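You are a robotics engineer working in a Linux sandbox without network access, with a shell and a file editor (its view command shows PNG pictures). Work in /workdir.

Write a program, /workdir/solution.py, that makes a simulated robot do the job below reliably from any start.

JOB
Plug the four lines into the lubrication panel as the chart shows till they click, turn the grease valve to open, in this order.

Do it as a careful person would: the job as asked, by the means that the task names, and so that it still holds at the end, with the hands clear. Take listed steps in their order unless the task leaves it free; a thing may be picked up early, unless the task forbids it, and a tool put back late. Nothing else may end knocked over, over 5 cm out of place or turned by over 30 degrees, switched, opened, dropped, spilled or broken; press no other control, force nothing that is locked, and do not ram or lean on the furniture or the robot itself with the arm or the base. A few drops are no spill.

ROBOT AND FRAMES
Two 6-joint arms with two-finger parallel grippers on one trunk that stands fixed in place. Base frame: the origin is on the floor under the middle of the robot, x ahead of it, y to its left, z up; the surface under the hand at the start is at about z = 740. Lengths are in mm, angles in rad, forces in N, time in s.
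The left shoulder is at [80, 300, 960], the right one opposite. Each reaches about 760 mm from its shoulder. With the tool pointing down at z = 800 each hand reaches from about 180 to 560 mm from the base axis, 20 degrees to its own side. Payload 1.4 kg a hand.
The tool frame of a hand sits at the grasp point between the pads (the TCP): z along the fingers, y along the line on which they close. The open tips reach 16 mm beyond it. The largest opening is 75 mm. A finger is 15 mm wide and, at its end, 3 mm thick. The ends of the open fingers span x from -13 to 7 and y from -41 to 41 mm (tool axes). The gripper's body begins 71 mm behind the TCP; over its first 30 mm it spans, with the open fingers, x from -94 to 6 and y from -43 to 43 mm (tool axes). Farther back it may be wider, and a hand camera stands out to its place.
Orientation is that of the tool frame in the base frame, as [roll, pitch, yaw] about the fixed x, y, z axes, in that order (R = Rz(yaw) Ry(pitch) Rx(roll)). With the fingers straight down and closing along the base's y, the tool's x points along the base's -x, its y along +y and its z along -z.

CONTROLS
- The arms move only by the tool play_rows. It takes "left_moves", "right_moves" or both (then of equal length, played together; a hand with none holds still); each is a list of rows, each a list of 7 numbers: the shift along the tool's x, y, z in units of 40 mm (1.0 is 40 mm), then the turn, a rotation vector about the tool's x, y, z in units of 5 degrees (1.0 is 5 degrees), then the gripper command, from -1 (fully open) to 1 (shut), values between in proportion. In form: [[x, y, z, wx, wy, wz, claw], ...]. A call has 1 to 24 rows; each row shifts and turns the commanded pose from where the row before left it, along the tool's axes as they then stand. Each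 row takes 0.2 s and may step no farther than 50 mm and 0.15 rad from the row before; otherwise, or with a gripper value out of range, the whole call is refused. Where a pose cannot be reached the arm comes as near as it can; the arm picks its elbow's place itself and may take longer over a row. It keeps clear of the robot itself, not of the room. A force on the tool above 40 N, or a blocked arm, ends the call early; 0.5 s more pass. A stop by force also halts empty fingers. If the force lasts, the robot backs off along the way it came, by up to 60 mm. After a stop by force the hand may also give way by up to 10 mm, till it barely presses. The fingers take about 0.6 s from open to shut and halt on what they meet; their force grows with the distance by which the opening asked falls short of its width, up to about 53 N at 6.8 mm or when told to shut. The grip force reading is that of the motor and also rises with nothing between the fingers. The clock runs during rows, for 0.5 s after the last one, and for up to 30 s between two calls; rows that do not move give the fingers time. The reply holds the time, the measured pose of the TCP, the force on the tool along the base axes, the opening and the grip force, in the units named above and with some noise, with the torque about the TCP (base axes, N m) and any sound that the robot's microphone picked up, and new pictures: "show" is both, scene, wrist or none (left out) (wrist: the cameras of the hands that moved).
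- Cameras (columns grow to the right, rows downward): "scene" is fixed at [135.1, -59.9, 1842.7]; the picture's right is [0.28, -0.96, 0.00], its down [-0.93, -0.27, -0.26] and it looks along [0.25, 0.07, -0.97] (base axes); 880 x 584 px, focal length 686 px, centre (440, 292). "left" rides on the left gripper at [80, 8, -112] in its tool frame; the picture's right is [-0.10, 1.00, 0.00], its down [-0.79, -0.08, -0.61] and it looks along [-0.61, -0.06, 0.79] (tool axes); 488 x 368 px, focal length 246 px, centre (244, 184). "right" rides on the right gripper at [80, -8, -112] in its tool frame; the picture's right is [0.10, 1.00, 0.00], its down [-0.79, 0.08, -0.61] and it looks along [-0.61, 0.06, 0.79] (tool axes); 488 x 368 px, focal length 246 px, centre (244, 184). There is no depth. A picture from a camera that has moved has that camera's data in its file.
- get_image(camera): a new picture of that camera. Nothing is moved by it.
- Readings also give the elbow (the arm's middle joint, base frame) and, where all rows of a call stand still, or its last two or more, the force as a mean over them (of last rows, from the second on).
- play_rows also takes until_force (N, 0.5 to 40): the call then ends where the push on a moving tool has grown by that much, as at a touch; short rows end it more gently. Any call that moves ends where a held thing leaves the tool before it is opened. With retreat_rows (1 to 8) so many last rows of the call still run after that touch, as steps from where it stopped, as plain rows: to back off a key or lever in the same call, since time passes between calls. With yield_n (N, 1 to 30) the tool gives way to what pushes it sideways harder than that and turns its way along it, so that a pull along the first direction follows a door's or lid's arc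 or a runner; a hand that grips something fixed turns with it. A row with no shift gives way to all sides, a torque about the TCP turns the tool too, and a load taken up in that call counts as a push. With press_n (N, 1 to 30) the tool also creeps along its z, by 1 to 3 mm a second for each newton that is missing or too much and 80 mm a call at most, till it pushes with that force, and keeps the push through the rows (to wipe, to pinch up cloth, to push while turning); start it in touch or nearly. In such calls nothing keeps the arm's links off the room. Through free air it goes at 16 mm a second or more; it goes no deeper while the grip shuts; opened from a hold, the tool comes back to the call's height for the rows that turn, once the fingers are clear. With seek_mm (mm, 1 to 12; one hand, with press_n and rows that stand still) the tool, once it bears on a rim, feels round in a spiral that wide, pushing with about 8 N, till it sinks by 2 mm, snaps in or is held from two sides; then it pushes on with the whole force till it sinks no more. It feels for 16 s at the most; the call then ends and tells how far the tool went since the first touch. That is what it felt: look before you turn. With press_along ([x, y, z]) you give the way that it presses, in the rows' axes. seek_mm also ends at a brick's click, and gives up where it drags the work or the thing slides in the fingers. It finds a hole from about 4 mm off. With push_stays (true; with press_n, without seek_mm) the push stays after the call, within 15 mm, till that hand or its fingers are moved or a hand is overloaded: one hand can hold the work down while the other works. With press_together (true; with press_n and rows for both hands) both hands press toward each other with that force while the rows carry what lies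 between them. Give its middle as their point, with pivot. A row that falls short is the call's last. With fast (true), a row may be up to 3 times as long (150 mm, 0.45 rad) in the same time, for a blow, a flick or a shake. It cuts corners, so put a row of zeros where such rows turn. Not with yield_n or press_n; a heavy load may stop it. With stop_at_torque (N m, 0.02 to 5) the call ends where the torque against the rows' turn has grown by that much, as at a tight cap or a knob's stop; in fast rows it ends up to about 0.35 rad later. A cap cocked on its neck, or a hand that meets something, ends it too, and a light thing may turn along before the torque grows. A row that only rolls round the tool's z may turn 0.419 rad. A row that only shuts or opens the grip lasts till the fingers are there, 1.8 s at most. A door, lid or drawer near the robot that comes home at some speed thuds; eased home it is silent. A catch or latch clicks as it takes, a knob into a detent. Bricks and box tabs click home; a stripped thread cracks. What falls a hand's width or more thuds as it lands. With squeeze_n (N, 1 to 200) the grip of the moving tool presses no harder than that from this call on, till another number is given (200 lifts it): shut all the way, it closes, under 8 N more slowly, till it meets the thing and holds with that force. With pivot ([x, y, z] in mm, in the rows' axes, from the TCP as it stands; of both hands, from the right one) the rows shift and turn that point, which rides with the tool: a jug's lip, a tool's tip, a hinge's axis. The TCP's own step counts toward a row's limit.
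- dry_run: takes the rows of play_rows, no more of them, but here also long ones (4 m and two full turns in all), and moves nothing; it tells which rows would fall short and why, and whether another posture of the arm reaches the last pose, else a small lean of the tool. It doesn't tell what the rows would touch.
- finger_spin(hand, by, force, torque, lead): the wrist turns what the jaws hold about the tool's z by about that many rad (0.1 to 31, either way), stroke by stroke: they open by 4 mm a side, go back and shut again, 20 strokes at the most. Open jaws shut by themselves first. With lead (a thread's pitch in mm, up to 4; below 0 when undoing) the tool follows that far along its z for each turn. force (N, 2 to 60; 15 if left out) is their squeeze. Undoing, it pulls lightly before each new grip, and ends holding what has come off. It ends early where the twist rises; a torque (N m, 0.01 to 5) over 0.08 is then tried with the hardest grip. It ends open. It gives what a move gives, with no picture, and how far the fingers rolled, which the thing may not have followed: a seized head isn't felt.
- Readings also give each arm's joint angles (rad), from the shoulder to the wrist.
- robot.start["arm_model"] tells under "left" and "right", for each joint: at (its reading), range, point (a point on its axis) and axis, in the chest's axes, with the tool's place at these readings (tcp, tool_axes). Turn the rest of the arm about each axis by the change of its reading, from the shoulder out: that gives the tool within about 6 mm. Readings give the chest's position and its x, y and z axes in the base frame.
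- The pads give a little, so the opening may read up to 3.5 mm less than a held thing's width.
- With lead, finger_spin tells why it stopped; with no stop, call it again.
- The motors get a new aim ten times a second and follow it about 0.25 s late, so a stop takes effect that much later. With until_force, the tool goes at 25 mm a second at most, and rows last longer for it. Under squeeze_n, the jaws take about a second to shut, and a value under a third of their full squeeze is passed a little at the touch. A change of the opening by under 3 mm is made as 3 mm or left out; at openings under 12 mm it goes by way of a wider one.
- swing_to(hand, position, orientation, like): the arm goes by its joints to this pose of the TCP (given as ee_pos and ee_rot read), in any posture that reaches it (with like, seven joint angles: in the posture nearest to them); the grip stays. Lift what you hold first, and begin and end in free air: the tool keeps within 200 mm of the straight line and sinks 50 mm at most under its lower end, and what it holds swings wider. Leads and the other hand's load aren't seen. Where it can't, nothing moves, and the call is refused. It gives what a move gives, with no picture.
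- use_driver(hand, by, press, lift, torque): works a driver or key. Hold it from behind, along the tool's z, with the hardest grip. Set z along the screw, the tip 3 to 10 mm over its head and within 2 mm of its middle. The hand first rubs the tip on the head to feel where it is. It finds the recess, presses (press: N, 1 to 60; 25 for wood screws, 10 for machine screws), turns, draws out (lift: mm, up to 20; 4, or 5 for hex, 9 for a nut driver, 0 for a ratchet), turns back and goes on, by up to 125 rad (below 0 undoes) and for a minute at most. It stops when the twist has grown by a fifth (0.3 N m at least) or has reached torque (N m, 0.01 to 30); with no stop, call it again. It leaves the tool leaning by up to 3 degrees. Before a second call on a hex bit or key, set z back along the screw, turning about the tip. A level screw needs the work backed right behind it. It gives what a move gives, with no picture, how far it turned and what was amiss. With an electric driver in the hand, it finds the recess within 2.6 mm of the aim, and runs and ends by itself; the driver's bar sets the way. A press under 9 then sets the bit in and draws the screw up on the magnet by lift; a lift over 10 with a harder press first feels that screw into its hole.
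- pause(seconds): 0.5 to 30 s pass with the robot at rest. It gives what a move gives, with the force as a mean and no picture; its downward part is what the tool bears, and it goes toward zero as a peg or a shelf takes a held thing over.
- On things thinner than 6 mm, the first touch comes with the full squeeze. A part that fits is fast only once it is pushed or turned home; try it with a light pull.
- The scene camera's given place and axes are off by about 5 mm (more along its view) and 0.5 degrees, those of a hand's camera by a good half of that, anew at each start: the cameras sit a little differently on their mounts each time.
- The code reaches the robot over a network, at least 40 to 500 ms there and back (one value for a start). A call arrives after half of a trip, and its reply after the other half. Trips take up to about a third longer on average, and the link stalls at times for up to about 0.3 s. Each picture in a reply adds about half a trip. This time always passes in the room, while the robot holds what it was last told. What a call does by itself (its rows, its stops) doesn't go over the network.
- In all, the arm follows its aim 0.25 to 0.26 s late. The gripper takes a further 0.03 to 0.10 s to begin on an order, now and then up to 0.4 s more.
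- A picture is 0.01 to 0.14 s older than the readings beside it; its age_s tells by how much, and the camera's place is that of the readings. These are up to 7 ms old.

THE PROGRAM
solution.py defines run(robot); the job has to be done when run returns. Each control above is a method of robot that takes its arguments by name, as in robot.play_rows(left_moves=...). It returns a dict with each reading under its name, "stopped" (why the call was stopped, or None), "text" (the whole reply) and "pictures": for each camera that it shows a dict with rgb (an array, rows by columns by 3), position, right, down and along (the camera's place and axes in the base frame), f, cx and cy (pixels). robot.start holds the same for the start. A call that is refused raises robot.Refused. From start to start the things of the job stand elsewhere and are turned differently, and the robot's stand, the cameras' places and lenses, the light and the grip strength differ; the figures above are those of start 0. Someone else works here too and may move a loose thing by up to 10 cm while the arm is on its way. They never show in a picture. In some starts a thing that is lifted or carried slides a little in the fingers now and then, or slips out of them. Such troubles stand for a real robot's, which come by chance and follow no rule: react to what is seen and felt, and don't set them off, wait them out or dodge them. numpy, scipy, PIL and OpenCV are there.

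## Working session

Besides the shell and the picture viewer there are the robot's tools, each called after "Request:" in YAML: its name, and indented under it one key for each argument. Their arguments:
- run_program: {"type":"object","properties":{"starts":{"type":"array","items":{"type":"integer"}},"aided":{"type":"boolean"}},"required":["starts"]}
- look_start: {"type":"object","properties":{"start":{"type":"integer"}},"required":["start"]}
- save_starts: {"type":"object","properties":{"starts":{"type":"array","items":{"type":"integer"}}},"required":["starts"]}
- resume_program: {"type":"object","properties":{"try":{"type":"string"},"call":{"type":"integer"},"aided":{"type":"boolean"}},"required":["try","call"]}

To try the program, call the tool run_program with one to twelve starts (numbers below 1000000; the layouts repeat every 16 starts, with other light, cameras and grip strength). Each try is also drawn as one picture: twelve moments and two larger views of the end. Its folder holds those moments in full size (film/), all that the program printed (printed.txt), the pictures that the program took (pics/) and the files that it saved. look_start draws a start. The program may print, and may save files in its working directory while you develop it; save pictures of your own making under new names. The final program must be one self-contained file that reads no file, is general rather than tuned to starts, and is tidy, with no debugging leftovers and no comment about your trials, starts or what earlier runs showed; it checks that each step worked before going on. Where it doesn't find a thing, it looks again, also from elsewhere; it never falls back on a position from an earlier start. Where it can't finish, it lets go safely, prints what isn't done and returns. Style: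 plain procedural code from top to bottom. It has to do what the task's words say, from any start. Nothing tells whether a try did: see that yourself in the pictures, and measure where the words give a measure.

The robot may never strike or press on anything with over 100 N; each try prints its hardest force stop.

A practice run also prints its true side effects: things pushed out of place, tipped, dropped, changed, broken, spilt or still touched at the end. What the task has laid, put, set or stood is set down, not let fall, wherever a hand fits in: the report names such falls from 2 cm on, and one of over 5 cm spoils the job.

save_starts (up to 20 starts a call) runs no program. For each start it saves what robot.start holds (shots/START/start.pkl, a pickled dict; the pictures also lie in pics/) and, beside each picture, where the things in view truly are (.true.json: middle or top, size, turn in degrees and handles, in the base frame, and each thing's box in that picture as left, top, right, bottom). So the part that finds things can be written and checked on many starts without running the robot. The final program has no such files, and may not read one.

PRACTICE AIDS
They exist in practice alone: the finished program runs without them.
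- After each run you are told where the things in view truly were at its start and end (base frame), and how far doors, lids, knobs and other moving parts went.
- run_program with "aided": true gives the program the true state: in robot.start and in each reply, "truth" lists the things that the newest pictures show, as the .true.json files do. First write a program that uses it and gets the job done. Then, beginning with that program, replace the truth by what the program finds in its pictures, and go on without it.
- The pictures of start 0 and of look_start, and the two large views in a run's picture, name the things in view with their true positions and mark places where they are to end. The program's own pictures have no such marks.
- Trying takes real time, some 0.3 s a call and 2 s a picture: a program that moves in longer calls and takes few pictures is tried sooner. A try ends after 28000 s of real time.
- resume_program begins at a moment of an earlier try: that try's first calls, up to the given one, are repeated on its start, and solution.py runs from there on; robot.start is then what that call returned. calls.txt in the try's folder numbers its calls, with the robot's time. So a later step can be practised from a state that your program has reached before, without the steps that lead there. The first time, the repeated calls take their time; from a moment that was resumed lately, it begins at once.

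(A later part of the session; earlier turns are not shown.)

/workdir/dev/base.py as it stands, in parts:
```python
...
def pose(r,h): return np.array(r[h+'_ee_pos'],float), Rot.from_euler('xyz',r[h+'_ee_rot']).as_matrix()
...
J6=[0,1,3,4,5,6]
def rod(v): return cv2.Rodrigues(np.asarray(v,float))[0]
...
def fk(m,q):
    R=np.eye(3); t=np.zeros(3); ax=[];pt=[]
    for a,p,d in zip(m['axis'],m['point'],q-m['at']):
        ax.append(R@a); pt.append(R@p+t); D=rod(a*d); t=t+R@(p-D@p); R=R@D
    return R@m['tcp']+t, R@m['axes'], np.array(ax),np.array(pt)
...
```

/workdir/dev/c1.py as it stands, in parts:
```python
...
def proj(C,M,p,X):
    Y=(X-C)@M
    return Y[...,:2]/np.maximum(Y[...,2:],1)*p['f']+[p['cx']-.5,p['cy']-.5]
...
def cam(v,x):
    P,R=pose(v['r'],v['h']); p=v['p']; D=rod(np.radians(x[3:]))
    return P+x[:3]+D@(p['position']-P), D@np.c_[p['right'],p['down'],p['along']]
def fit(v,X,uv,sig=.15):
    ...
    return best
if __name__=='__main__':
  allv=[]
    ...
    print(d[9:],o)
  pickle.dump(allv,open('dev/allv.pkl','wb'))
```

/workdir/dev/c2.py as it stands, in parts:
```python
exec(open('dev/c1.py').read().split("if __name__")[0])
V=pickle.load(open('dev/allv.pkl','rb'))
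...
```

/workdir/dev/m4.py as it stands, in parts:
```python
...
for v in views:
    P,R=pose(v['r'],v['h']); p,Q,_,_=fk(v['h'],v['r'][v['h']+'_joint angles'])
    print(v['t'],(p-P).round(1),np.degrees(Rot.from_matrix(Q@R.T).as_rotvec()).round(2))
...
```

View /workdir/v/a.png

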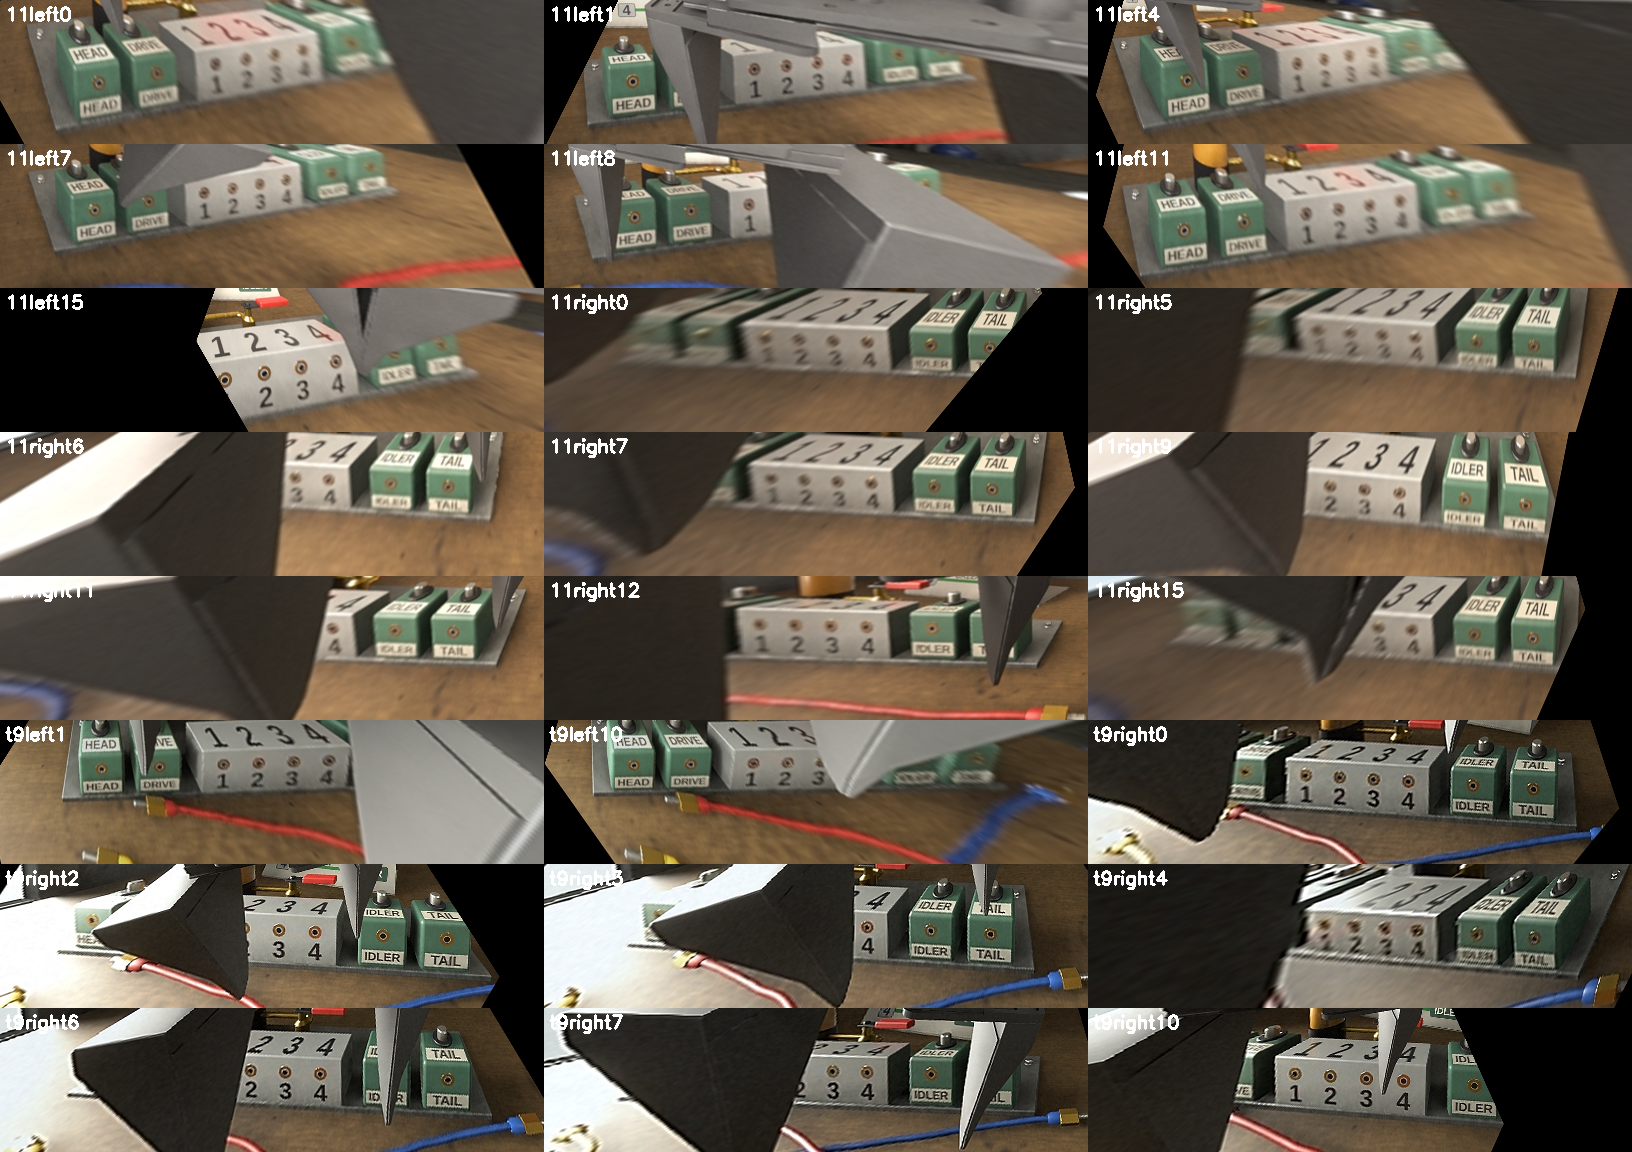

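```bash
cd /workdir; cat > dev/c3.py <<'EOF'
exec(open('dev/c1.py').read().split("if __name__")[0])
np.set_printoptions(suppress=True,linewidth=170)
A=pickle.load(open('dev/allv.pkl','rb'))
prev=None
for v in A:
    v['q']=np.array(v['r'][v['h']+'_joint angles'])[J6]
    v['dir']=np.sign(v['q']-(prev['q'] if prev and prev['h']==v['h'] else v['m']['at'])); prev=v
V=[v for v in A if v['ok'] and len(v['X'])>=6]
for v in V:
    p=v['p']; P,R=pose(v['r'],v['h']); v['P'],v['R']=P,R
    _,_,ax,pt=fk(v['m'],v['q']); v['ax'],v['pt']=ax,pt
    v['M0']=np.c_[p['right'],p['down'],p['along']]
    # gravity torques of lumped masses
    ms=[((pt[1]+pt[2])/2,1.3,1),((pt[2]+pt[3])/2,.9,2),(pt[4],.45,3),(pt[5],.4,4),(P+R@[-44,0,-95],.7,5)]
    v['tau']=np.array([sum(np.cross(c-pt[j],[0,0,-9.81*m_])@ax[j]/1000 for c,m_,k in ms if k>=j) for j in range(6)])
keys=sorted({(v['d'],v['h']) for v in V})
def model(v,y,g,mode):
    d=np.radians(y[:6]+g[3:9]*v['tau']*mode[0]+g[9:15]*v['dir']*mode[1]+g[15:21]*np.tanh(v['tau']/.05)*mode[2])
    C=v['p']['position']+v['R']@y[6:9]; M=v['R']@rod(np.radians(y[9:12]))@v['R'].T@v['M0']
    for j in range(5,-1,-1):
        D=rod(v['ax'][j]*d[j]); C=v['pt'][j]+D@(C-v['pt'][j]); M=D@M
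    return C,M
from scipy.sparse import lil_matrix
def solve(mode,show=False):
    def res(x):
        out=[]; g=x[-21:]
        for v in V:
            k=keys.index((v['d'],v['h'])); C,M=model(v,x[12*k:12*k+12],g,mode)
            out.append((proj(C,M,v['p'],v['X']+v['O']+g[:3])-v['uv']).ravel()/.4)
        return np.r_[np.concatenate(out),x[:-21]/np.tile([3]*6+[3]*3+[.4]*3,len(keys)),g/20]
    n=12*len(keys)+21; r0=res(np.zeros(n)); Sp=lil_matrix((len(r0),n)); i=0
    for v in V:
        k=keys.index((v['d'],v['h'])); Sp[i:i+2*len(v['X']),12*k:12*k+12]=1; Sp[i:i+2*len(v['X']),-21:]=1; i+=2*len(v['X'])
    for j in range(n): Sp[i+j,j]=1
    from scipy.optimize._numdiff import approx_derivative,group_columns
    gr=group_columns(Sp); x=np.zeros(n)
    for it in range(8):
        r=res(x); J=approx_derivative(res,x,method='2-point',sparsity=(Sp,gr)).toarray(); w=np.ones(len(r)); w[:i]=1/np.sqrt(1+(r[:i]/3)**2)
        x-=np.linalg.solve(J.T@(J*w[:,None]),J.T@(w*r))
    r=res(x); print(mode,'median px',np.median(abs(r[:i]))*.4,'rms',r[:i].std()*.4,'prior',(r[i:]**2).sum().round(),'g',x[-21:].round(2))
    if show:
        for k,kk in enumerate(keys): print(kk[0][9:],kk[1],x[12*k:12*k+12].round(1))
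    return x
solve((0,0,0),True); solve((1,0,0)); solve((0,1,0)); solve((1,1,0)); solve((1,1,1),True)
EOF
time python3 dev/c3.py
```

```text
(0, 0, 0) median px 0.5001379739745175 rms 1.1728152464180905 prior 202.0 g [-6.18  0.59  0.9   0.    0.    0.    0.    0.    0.    0.    0.    0.    0.    0.    0.    0.    0.    0.    0.    0.    0.  ]
start0 left [ 0.7  0.2  1.  -2.4  1.3  0.9 -3.   3.  -0.3  0.1  0.2 -0.2]
start0 right [ 1.8 -0.3  1.4 -5.  -1.1  1.2  9.8 -6.7 -6.2 -0.1 -1.   0.5]
start1 left [-1.5  1.6 -1.1  0.4 -3.3  1.1 -0.7  5.4 -2.6  0.4 -0.  -0.2]
start1 right [ 1.   0.2  0.6 -2.   1.5 -2.3 -1.6 -0.7  0.8  0.5 -0.6  0.2]
start11 left [ 0.1  1.5 -0.4 -0.   1.2 -5.3  1.  -3.8 -7.3 -0.5 -0.4  0.3]
start11 right [-0.2  4.  -2.6  3.3  3.1 -1.5 -8.2 -3.1 -5.2 -1.2  0.8  0.1]
start14 left [-0.   1.1  0.1 -1.3  0.2  0.5 -1.6 -1.1 -3.9  0.1  0.3  0.1]
start14 right [ 0.7  0.1  0.2 -2.3 -0.6 -1.2  4.4 -1.3  0.6  0.5 -0.5  0. ]
start2 left [-0.7  1.   0.5 -0.8 -0.   1.  -1.3 -3.8 -6.  -0.   0.2 -0.1]
start2 right [-0.8  1.4 -0.  -0.6 -1.4 -2.9  3.1  1.5 -8.5 -0.   0.2 -0.4]
start5 left [-1.1  1.4 -0.3  0.9  0.1  0.9 -2.3 -2.5 -7.3 -0.   0.4 -0. ]
start5 right [-0.1  1.  -0.3 -0.1 -0.7 -3.7 -5.2  0.3 -7.6 -0.1  0.3 -0.1]
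start6 left [ 0.9  0.1  1.  -2.8  0.4  0.5  3.   1.  -6.4  0.  -0.2  0.6]
start6 right [-0.9  1.1 -0.2 -0.2 -1.1  2.6 -0.6  0.3 -9.  -0.1  0.2  0. ]
start9 left [-1.2  3.6 -4.1  6.5  0.5 -0.8 -8.8 -3.2  2.8 -0.2  1.2  0.2]
start9 right [-1.3  1.7 -1.9  2.4 -2.4 -3.5  0.  -3.1 -3.   0.8  0.6 -0. ]
(1, 0, 0) median px 0.4500425911641628 rms 1.1350321228267577 prior 177.0 g [-8.31  1.06  3.2   0.    0.09 -0.01  0.33  0.96 55.09  0.    0.    0.    0.    0.    0.    0.    0.    0.    0.    0.    0.  ]
(0, 1, 0) median px 0.43520325368805857 rms 1.100113647514093 prior 215.0 g [-5.33  0.45  2.18  0.    0.    0.    0.    0.    0.   -0.11  0.    0.01  0.01 -0.04 -0.08  0.    0.    0.    0.    0.    0.  ]
(1, 1, 0) median px 0.407256038423526 rms 1.0773779675758857 prior 172.0 g [-6.54  0.84  1.35  0.    0.06  0.03  0.34  1.09 58.56 -0.09 -0.    0.01  0.01 -0.02 -0.09  0.    0.    0.    0.    0.    0.  ]
(1, 1, 1) median px 0.40017005790883786 rms 1.0722745883698015 prior 158.0 g [-6.63  0.98  1.1   0.    0.06  0.04  0.28  1.26  0.71 -0.09 -0.    0.01  0.01 -0.02 -0.08  0.    0.16 -0.27  0.27 -0.02  3.45]
start0 left [ 0.7 -0.9  1.3 -2.7  1.3  0.8 -2.5  2.4  1.7  0.1  0.  -0.2]
start0 right [ 1.6 -1.5  1.7 -5.1 -1.1  1.1 10.  -5.  -2.7 -0.1 -1.1  0.5]
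start1 left [-1.4  0.2 -0.5 -0.1 -3.2  1.2 -0.2  5.7  0.7  0.3 -0.1 -0.1]
start1 right [ 1.1 -1.1  0.8 -2.4  1.3 -2.3 -1.9 -1.7  3.6  0.4 -0.3  0.1]
start11 left [ 0.3  0.3  0.1 -0.4  1.4 -5.2  2.  -3.5 -4.3 -0.5 -0.5  0.3]
start11 right [ 0.1  2.7 -2.   2.8  3.4 -1.3 -9.3 -3.2 -3.4 -1.3  1.   0.1]
start14 left [ 0.1 -0.1  0.4 -1.4  0.3  0.5 -0.7 -0.6 -0.6  0.2  0.2  0.2]
start14 right [ 0.8 -1.1  0.8 -2.8 -0.5 -1.4  3.1 -0.2  2.5  0.6 -0.4  0.1]
start2 left [-0.5 -0.1  0.4 -0.5  0.1  1.2 -0.6 -2.6 -1.6 -0.  -0.   0. ]
start2 right [-0.7 -0.5  0.9 -1.  -1.6 -3.1  1.7  1.6 -3.1  0.2  0.3 -0.2]
start5 left [-0.9  0.2  0.3  0.3  0.2  1.1 -2.1 -2.8 -5.8 -0.3  0.3 -0. ]
start5 right [-0.  -0.6  0.4 -0.6 -0.6 -3.7 -4.   1.1 -3.4  0.   0.2 -0.1]
start6 left [ 0.9 -1.2  1.4 -3.2  0.6  0.3  4.1  0.7 -3.4  0.  -0.3  0.4]
start6 right [-0.8 -0.1 -0.1 -0.1 -1.1  2.5 -0.2  0.7 -4.7 -0.1  0.1  0. ]
start9 left [-1.   2.7 -4.   6.4  0.8 -0.6 -8.7 -1.7  4.9  0.   1.   0.2]
start9 right [-1.4  1.3 -1.9  2.1 -2.3 -3.3 -2.  -1.6 -6.1  0.6  0.6 -0. ]
real	0m27.005s
user	0m31.108s
sys	0m0.148s
```

```bash
cd /workdir; sed -i 's/\[3\]\*6+\[3\]\*3+\[.4\]\*3/[3]*6+[10]*3+[4]*3/; s/^solve((0,0,0),True).*/solve((0,0,0),True); solve((1,0,0)); solve((0,1,0));  solve((1,1,0),True)/' dev/c3.py; time python3 dev/c3.py
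```

```text
(0, 0, 0) median px 0.49405967926460903 rms 1.1640008977017455 prior 136.0 g [-6.14  0.54  0.94  0.    0.    0.    0.    0.    0.    0.    0.    0.    0.    0.    0.    0.    0.    0.    0.    0.    0.  ]
start0 left [ 0.7  0.2  1.  -2.4  1.3 -0.2 -2.9  0.8 -0.3  0.1  0.2 -1.2]
start0 right [ 1.8 -0.2  1.3 -4.9 -1.1 -5.2 10.9  8.2 -6.1 -0.1 -1.1  7. ]
start1 left [-1.5  1.6 -1.1  0.4 -3.3  1.8 -0.9  6.9 -2.6  0.4 -0.   0.5]
start1 right [ 1.   0.1  0.6 -2.   1.5 -6.9 -1.3  9.2  0.8  0.5 -0.6  4.8]
start11 left [ 0.1  1.5 -0.2 -0.2  1.1 -1.8  0.7  3.3 -7.3 -0.6 -0.4  3.8]
start11 right [-0.2  4.2 -2.8  3.4  3.2 -1.1 -9.7 -4.9 -6.7 -1.5  1.1 -0.2]
start14 left [-0.   1.1  0.1 -1.3  0.2  3.3 -2.2  4.8 -3.9  0.1  0.4  2.9]
start14 right [ 0.7  0.1  0.2 -2.3 -0.6 -1.   4.4 -1.9  0.7  0.5 -0.5 -0.3]
start2 left [ -0.7   1.    0.5  -0.8  -0.   -3.3  -1.4 -12.8  -6.1  -0.    0.3  -4.3]
start2 right [ -0.9   1.4  -0.1  -0.6  -1.4   5.5   0.9 -17.   -8.4  -0.    0.2  -8.7]
start5 left [-1.2  1.4 -0.3  0.8  0.1 -2.1 -2.4 -8.9 -7.4  0.   0.4 -3. ]
start5 right [-0.1  1.  -0.2 -0.1 -0.7 -0.9 -5.9 -5.5 -7.7 -0.1  0.4 -2.9]
start6 left [ 0.8  0.1  1.  -2.8  0.4 16.4 -4.6 35.2 -6.6  0.  -0.1 16.5]
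start6 right [-0.8  1.1 -0.2 -0.3 -1.1  1.4 -0.6  2.7 -9.2 -0.1  0.2  1.2]
start9 left [-1.2  3.6 -4.   6.5  0.5  2.  -9.4  2.2  2.8 -0.2  1.3  3. ]
start9 right [ -1.4   1.6  -1.6   2.   -2.6  -0.   -1.6 -10.   -4.1   1.    0.7  -3.6]
(1, 0, 0) median px 0.44510033651013714 rms 1.1258803287263095 prior 127.0 g [-8.29  1.03  3.55  0.    0.09 -0.01  0.31  0.88 53.66  0.    0.    0.    0.    0.    0.    0.    0.    0.    0.    0.    0.  ]
(0, 1, 0) median px 0.43240538614990953 rms 1.0942370100809953 prior 101.0 g [-5.3   0.39  2.22  0.    0.    0.    0.    0.    0.   -0.11  0.    0.01  0.01 -0.03 -0.08  0.    0.    0.    0.    0.    0.  ]
(1, 1, 0) median px 0.4010410523045209 rms 1.0710935878900296 prior 99.0 g [-6.54  0.79  1.72  0.    0.06  0.03  0.31  1.   57.12 -0.09 -0.    0.01  0.01 -0.02 -0.09  0.    0.    0.    0.    0.    0.  ]
start0 left [ 0.7 -0.8  1.1 -2.4  1.4 -1.6 -2.4 -2.8  1.3  0.1  0.  -2.7]
start0 right [ 1.6 -1.4  1.4 -4.7 -1.1 -5.8 10.9 10.9 -2.9 -0.1 -1.1  7.3]
start1 left [-1.4  0.2 -0.8  0.2 -3.1  4.1 -1.2 11.7  0.3  0.3 -0.   2.7]
start1 right [ 1.1 -1.1  0.6 -2.1  1.3 -3.3 -1.8  0.4  3.5  0.4 -0.2  1.2]
start11 left [ 0.2  0.2  0.  -0.3  1.3 -0.5  1.4  6.2 -4.1 -0.6 -0.5  5.1]
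start11 right [  0.2   3.1  -2.5   3.2   3.6  -1.5 -11.2  -4.2  -5.6  -1.6   1.3   0.4]
start14 left [ 0.1  0.   0.1 -1.2  0.3  4.8 -1.9  8.3 -1.1  0.1  0.2  4.5]
start14 right [ 0.7 -1.1  0.6 -2.6 -0.5 -4.2  3.4  6.   2.1  0.6 -0.4  2.9]
start2 left [-0.7 -0.2  0.7 -0.7  0.  -1.5 -0.7 -9.6 -2.8 -0.2  0.1 -2.4]
start2 right [ -0.8   0.    0.3  -0.7  -1.4   3.2   1.  -12.2  -5.5  -0.    0.3  -6.6]
start5 left [-0.9  0.2  0.   0.5  0.2 -1.8 -2.4 -9.1 -6.2 -0.3  0.4 -2.9]
start5 right [-0.  -0.5  0.2 -0.4 -0.6 -2.4 -4.5 -2.  -4.   0.   0.3 -1.5]
start6 left [ 0.9 -1.1  1.2 -3.   0.5  9.7  0.6 21.4 -3.9 -0.  -0.2  9.8]
start6 right [-0.8 -0.  -0.4  0.1 -1.1  2.1 -0.3  1.5 -5.1 -0.1  0.2  0.4]
start9 left [-1.   2.7 -4.1  6.6  0.8  2.8 -9.8  4.9  4.3 -0.   1.1  3.6]
start9 right [-1.5  1.3 -1.8  2.  -2.5 -0.1 -3.8 -7.7 -8.3  0.8  0.9 -3.4]
real	0m21.154s
user	0m24.604s
sys	0m0.104s
```

```bash
cd /workdir; python3 - <<'EOF'
s=open('dev/c3.py').read()
s=s.replace('12*k:12*k+12','NP*k:NP*k+NP').replace('12*len(keys)','NP*len(keys)').replace('[3]*6+[10]*3+[4]*3','[3]*6+[3]*3+[.4]*3+[10]*3+[BR]*3')
s=s.replace("    return C,M\nfrom","    D=rod(np.radians(y[15:18])); b=v['pt'][0]\n    return b+D@(C-b)+y[12:15],D@M\nNP=18;BR=.01\nfrom")
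s=s[:s.index('solve((0,0,0),True)')]+"solve((0,0,0),True); solve((1,1,0),True); BR=1; solve((1,1,0))\n"
open('dev/c3.py','w').write(s)
EOF
time python3 dev/c3.py
```

```text
(0, 0, 0) median px 0.3148766885320953 rms 0.6774253703864105 prior 161.0 g [-8.2   1.23 -0.37  0.    0.    0.    0.    0.    0.    0.    0.    0.    0.    0.    0.    0.    0.    0.    0.    0.    0.  ]
start0 left [ 0.2  1.   0.4 -2.6  1.2  0.7 -3.5 -0.6  1.6 -0.1  0.4 -0.1 -7.4  1.4  3.3  0.  -0.  -0. ]
start0 right [  0.    1.6   0.4  -6.4  -1.4   0.4   5.1  -0.5  -5.9   0.3   0.    0.1 -20.9  -0.9   9.8   0.    0.    0. ]
start1 left [-1.1  1.2 -0.7  0.3 -3.4  1.4 -0.2  3.2 -1.7  0.2  0.  -0.1  0.3  5.6 -1.6  0.   0.   0. ]
start1 right [ 0.2  1.2  0.9 -3.7  1.3 -2.6 -4.  -0.2 -0.5  0.5  0.2  0.1 -9.3  3.4  8.2  0.   0.   0. ]
start11 left [ 0.3  1.1 -0.1  0.7  1.2 -5.2  2.5  0.7 -7.1 -0.  -0.4  0.1  4.6 -3.6 -1.1 -0.   0.  -0. ]
start11 right [  0.1   0.4  -0.4   5.5   0.2  -1.2  -1.1   1.9  -5.7   0.3  -0.2  -0.1  22.9  -1.5 -12.    0.    0.    0. ]
start14 left [-0.   1.2  0.1 -1.4  0.2  0.5 -1.9 -1.1 -3.7  0.2  0.4  0.1 -2.5  0.7 -0.7 -0.   0.   0. ]
start14 right [-0.   0.6 -0.3 -2.4 -0.4 -1.6  3.  -2.1  1.4  0.3 -0.1 -0.  -9.1  3.7  1.2  0.   0.  -0. ]
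start2 left [-0.3  0.6 -0.3  0.7  0.1  1.4 -1.5 -1.6 -7.6  0.3 -0.  -0.   0.6  1.2 -9.1 -0.   0.   0. ]
start2 right [-0.4  1.1  0.2 -0.4 -1.5 -2.6  5.2  1.1 -7.6  0.   0.  -0.3  2.4  0.3 -1.1  0.  -0.  -0. ]
start5 left [-0.5  1.1  0.4  1.   0.2  1.4  1.4 -0.4 -5.6  0.1 -0.  -0.   6.8 -0.3  2.1 -0.   0.   0. ]
start5 right [-0.1  0.9 -0.2  0.2 -0.5 -3.7 -3.2 -1.7 -8.9 -0.3  0.  -0.   0.7  3.4 -3.4 -0.   0.  -0. ]
start6 left [ -0.    0.9  -0.3  -2.8   0.4  -0.5   0.5  -0.   -6.6   0.1   0.1   0.5 -12.9   0.4  -2.5  -0.    0.    0. ]
start6 right [-0.6  1.1  0.2 -0.5 -1.1  2.7  0.9 -0.3 -8.  -0.1  0.1  0.   1.8  0.2  1.2 -0.  -0.  -0. ]
start9 left [-0.6  2.6 -1.6  7.2 -0.1 -0.2 -4.  -1.1 -4.5  0.1  0.7  0.  24.4 -2.6 -2.6  0.  -0.   0. ]
start9 right [ -0.5   2.8  -1.8   1.2  -2.4  -2.6   0.2   2.8  -1.3   1.1   0.6  -0.2  -0.2 -11.7   8.3  -0.   -0.   -0. ]
(1, 1, 0) median px 0.20681874336443684 rms 0.4945242686445426 prior 115.0 g [-8.13  1.08  0.94  0.    0.06 -0.    0.41  1.1  21.09 -0.11 -0.02 -0.01 -0.   -0.04 -0.05  0.    0.    0.    0.    0.    0.  ]
start0 left [-0.1  0.1  0.2 -2.2  1.3  0.4 -3.5 -0.1  3.3 -0.   0.2 -0.1 -8.3 -1.2  2.8 -0.  -0.   0. ]
start0 right [ -0.    0.6   0.1  -6.   -1.3   0.2   3.6  -0.1  -3.5   0.1  -0.    0.1 -22.2  -2.    6.8  -0.    0.   -0. ]
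start1 left [-0.9 -0.1 -0.5  0.3 -3.2  1.6  0.5  4.2  1.7  0.2 -0.1 -0.   1.   5.2 -1.2  0.   0.   0. ]
start1 right [ 0.4 -0.   0.6 -3.1  1.4 -2.5 -3.8 -2.6  2.8  0.3  0.3  0.1 -9.3  4.   6.2 -0.   0.   0. ]
start11 left [ 0.4 -0.2 -0.1  0.8  1.4 -5.3  2.4  0.2 -4.6 -0.2 -0.5  0.1  2.4 -3.2 -4.5  0.   0.  -0. ]
start11 right [  0.3  -0.6  -0.1   5.2   0.6  -1.   -1.7   1.6  -3.2   0.2  -0.2  -0.1  22.6  -1.3 -10.2   0.   -0.    0. ]
start14 left [-0.1  0.4 -0.  -1.2  0.4  0.3 -1.3  0.   0.1  0.3  0.3  0.1 -3.6 -1.   1.3  0.   0.   0. ]
start14 right [  0.1  -0.3   0.   -2.9  -0.2  -1.7   0.8  -0.5   3.8   0.5   0.1  -0.  -11.    1.9   2.    0.    0.    0. ]
start2 left [-0.  -0.8  0.5  0.1  0.   1.5 -0.5 -3.6 -2.6 -0.1 -0.1  0.2  2.2  3.3 -5.1 -0.   0.   0. ]
start2 right [-0.4  0.1  0.6 -0.7 -1.5 -2.8  5.8  0.5 -3.8 -0.   0.1 -0.2  4.3  1.   2.7  0.   0.  -0. ]
start5 left [ 0.  -0.2  0.8  1.   0.4  1.9  2.  -0.3 -3.5 -0.1 -0.1 -0.   9.2  0.6  2.2 -0.   0.  -0. ]
start5 right [ 0.  -0.3  0.2 -0.2 -0.5 -3.7 -2.9 -0.3 -4.1 -0.1  0.1 -0.   0.4  1.6 -0.5 -0.   0.   0. ]
start6 left [  0.1  -0.1   0.2  -3.2   0.5  -0.8   2.2  -0.5  -1.7  -0.   -0.    0.2 -12.4   0.1   1.4  -0.    0.   -0. ]
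start6 right [-0.6 -0.  -0.   0.  -1.1  2.7  1.2  0.7 -3.6 -0.1 -0.   0.   1.5 -1.2  1.1  0.   0.  -0. ]
start9 left [-0.4  1.5 -1.9  7.6  0.1 -0.1 -4.9 -1.4 -3.2  0.2  0.6 -0.  23.4 -1.3 -5.3  0.  -0.   0. ]
start9 right [-0.8  1.4 -2.   2.3 -2.2 -2.7 -1.1  1.1 -5.2  0.6  0.5 -0.1  1.6 -6.6  0.1 -0.  -0.  -0. ]
(1, 1, 0) median px 0.20486569526680398 rms 0.48745338822063733 prior 117.0 g [-8.75  0.84 -0.34  0.    0.06 -0.    0.4   1.06 20.54 -0.11 -0.02 -0.01 -0.   -0.04 -0.05  0.    0.    0.    0.    0.    0.  ]
real	0m20.446s
user	0m23.106s
sys	0m0.135s
```

```bash
cd /workdir; cat > dev/c4.py <<'EOF'
exec(open('dev/c3.py').read().split("def model")[0])
from scipy.sparse import lil_matrix
from scipy.optimize._numdiff import approx_derivative,group_columns
NP=36; NG=33
def apply(v,y,g,C,M):
    d=np.radians(y[:6]+(g[3:9]+y[18:24])*v['tau']+(g[9:15]+y[24:30])*v['dir']+(g[15:21]+y[30:36])*np.tanh(v['tau']/.03))
    for j in range(5,-1,-1):
        D=rod(v['ax'][j]*d[j]); C=v['pt'][j]+D@(C-v['pt'][j]); M=D@M
    r=np.cross(v['ax'][1],[0,0,1])
    return C+y[12:15]+r*y[15]+v['ax'][1]*y[16],M
def model(v,y,g):
    return apply(v,y,g,v['p']['position']+v['R']@y[6:9],v['R']@rod(np.radians(y[9:12]))@v['R'].T@v['M0'])
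e=1e-4
def solve(name,py,pg,show=False):
    py=np.r_[[3]*6,[3]*3,[.4]*3,py]; pg=np.r_[20,20,20,pg,[e]*12]
    def res(x):
        out=[]; g=x[-NG:]*pg
        for v in V:
            k=keys.index((v['d'],v['h'])); C,M=model(v,x[NP*k:NP*k+NP]*py,g)
            out.append((proj(C,M,v['p'],v['X']+v['O']+g[:3])-v['uv']).ravel()/.4)
        return np.r_[np.concatenate(out),x]
    n=NP*len(keys)+NG; r0=res(np.zeros(n)); Sp=lil_matrix((len(r0),n)); i=0
    for v in V:
        k=keys.index((v['d'],v['h'])); Sp[i:i+2*len(v['X']),NP*k:NP*k+NP]=1; Sp[i:i+2*len(v['X']),-NG:]=1; i+=2*len(v['X'])
    for j in range(n): Sp[i+j,j]=1
    gr=group_columns(Sp); x=np.zeros(n)
    for it in range(8):
        r=res(x); J=approx_derivative(res,x,method='2-point',sparsity=(Sp,gr)).toarray(); w=np.ones(len(r)); w[:i]=1/(1+(r[:i]/(3 if it>2 else 30))**2)
        x-=np.linalg.solve(J.T@(J*w[:,None]),J.T@(w*r))
    r=res(x); g=x[-NG:]*pg; print(name,'median px',(np.median(abs(r[:i]))*.4).round(3),'p90',(np.percentile(abs(r[:i]),90)*.4).round(3),'prior',(r[i:]**2).sum().round(),'g',g[:21].round(2))
    if show:
        for k,kk in enumerate(keys):
            y=x[NP*k:NP*k+NP]*py; v=[v for v in V if (v['d'],v['h'])==kk][0]; P,R,ax,pt=fk(v['m'],v['m']['at'])
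            print(kk[0][14:],kk[1][0],y[:15].round(1),'home',(apply(dict(ax=ax,pt=pt,tau=ax[:,0]*0,dir=0),y,g,P,R)[0]-P).round(1),y[18:][py[18:]>.01].round(2))
Z=[e]*6
solve('base',[15]*3+[e]*3+Z*3,[1]*5+[e]+[.3]*6+Z)
solve('+sign',[15]*3+[e]*3+Z*3,[1]*5+[e]+[.3]*6+[e,e,e,.3,.3,.3],True)
solve('+link1',[15]*3+[10]*3+Z*3,[1]*5+[e]+[.3]*6+[e,e,e,.3,.3,.3])
solve('+percomp',[15]*3+[e]*3+[e,.1,.1,.3,.3,e]+Z*2,[1]*5+[e]+[.3]*6+[e,e,e,.3,.3,.3])
solve('+perplay',[15]*3+[e]*3+Z+[.1,e,e,e,.1,.1]+[e,e,e,.1,.1,.1],[1]*5+[e]+[.3]*6+[e,e,e,.3,.3,.3])
print(np.array([v['tau'] for v in V]).mean(0).round(2),np.array([v['tau'] for v in V]).std(0).round(2))
EOF
time python3 dev/c4.py
```

```text
base median px 0.199 p90 0.635 prior 100.0 g [-8.06  0.99  0.98  0.    0.05  0.01  0.35  0.97  0.   -0.11 -0.02 -0.01 -0.   -0.04 -0.04  0.    0.    0.    0.    0.    0.  ]
+sign median px 0.195 p90 0.606 prior 98.0 g [-8.07  1.11  0.68  0.    0.05  0.02  0.32  0.87 -0.   -0.11 -0.02 -0.01 -0.   -0.04 -0.03  0.   -0.   -0.    0.18  0.03  0.35]
0 l [-0.   0.2  0.2 -2.5  1.3  0.5 -3.2 -0.4  3.2 -0.1  0.2 -0.1 -7.9 -0.5  2.8] home [ 1.2  3.1 -1. ] []
0 r [ -0.    0.8   0.1  -6.3  -1.3   0.3   3.6  -0.   -3.7   0.2  -0.    0.1 -22.3  -2.2   7.5] home [ 2.9  1.7 -0.8] []
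1 l [-0.9  0.1 -0.6  0.2 -3.3  1.6  0.5  3.9  1.3  0.2 -0.1 -0.   1.   5.6 -1.7] home [3.8 0.4 0.4] []
1 r [ 0.4  0.2  0.6 -3.4  1.4 -2.5 -3.5 -2.7  2.7  0.2  0.3  0.1 -8.8  4.3  7.4] home [2.  0.7 1.7] []
11 l [ 0.4 -0.1 -0.1  0.5  1.4 -5.3  2.6  0.2 -4.4 -0.2 -0.5  0.1  2.6 -3.4 -3.8] home [ 1.5  2.5 -2.1] []
11 r [  0.3  -0.4  -0.2   5.    0.6  -1.   -1.9   1.6  -4.2   0.2  -0.1  -0.1  22.6  -1.3 -10.9] home [ 3.4 -1.9 -3.3] []
14 l [-0.1  0.5 -0.1 -1.4  0.4  0.3 -1.4 -0.  -0.3  0.3  0.3  0.1 -3.5 -0.7  1.1] home [ 2.   0.8 -2.7] []
14 r [ -0.   -0.1  -0.   -3.1  -0.2  -1.8   0.8  -0.6   3.3   0.5   0.1  -0.  -11.3   2.2   2. ] home [2.3 1.4 0.6] []
2 l [ 0.1 -0.3  0.1  0.3  0.1  1.7 -0.4 -2.  -2.5  0.  -0.1  0.1  2.4  2.8 -4.8] home [ 1.3  1.1 -3. ] []
2 r [-0.3 -0.1  0.6 -0.8 -1.6 -2.8  4.8  1.  -3.1  0.2  0.  -0.2  3.9 -0.2  0.8] home [ 3.7  0.7 -1.5] []
5 l [-0.   0.   0.7  0.7  0.3  1.8  2.1 -0.4 -3.7 -0.1 -0.1 -0.   9.3  0.5  2.7] home [2.2 0.  0.6] []
5 r [ 0.1 -0.1  0.1 -0.3 -0.5 -3.6 -2.8 -0.3 -4.4 -0.1  0.1 -0.   0.5  1.5 -0.5] home [ 1.7  0.5 -0.3] []
6 l [  0.1   0.1   0.1  -3.4   0.5  -0.8   2.1  -0.4  -2.1  -0.   -0.    0.2 -12.4   0.    1.5] home [ 1.3  1.4 -1.6] []
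6 r [-0.6  0.2 -0.1 -0.2 -1.1  2.7  1.4  0.5 -3.9 -0.1 -0.   0.   1.7 -1.   1.3] home [2.8 1.1 0.7] []
9 l [-0.3  1.  -1.   6.7  0.2 -0.2 -4.5 -1.8 -2.6  0.1  0.6 -0.1 24.7 -1.6 -5.2] home [ 1.1  0.9 -0.7] []
9 r [-0.7  1.5 -2.1  2.3 -2.2 -2.6 -1.   1.  -5.4  0.6  0.5 -0.1  2.3 -6.6 -0.6] home [ 2.  -6.5  0.2] []
+link1 median px 0.193 p90 0.6 prior 105.0 g [-7.77  1.39  1.19  0.    0.06  0.    0.34  0.87 -0.   -0.11 -0.01 -0.   -0.   -0.04 -0.03  0.   -0.    0.    0.18  0.03  0.27]
+percomp median px 0.185 p90 0.572 prior 138.0 g [-8.03  1.13 -0.    0.    0.04  0.01  0.33  0.98  0.   -0.11 -0.02 -0.01 -0.01 -0.04 -0.04  0.   -0.   -0.    0.22  0.03  0.34]
+perplay median px 0.178 p90 0.533 prior 113.0 g [-8.43  1.32 -0.16  0.    0.06  0.01  0.36  0.98 -0.   -0.1  -0.02 -0.01 -0.01 -0.04 -0.04  0.    0.   -0.    0.17  0.02  0.33]
[ 0.    7.72  5.32  0.7  -0.06  0.  ] [0.   2.06 0.31 0.27 0.14 0.  ]
real	1m6.189s
user	1m11.068s
sys	0m0.216s
```

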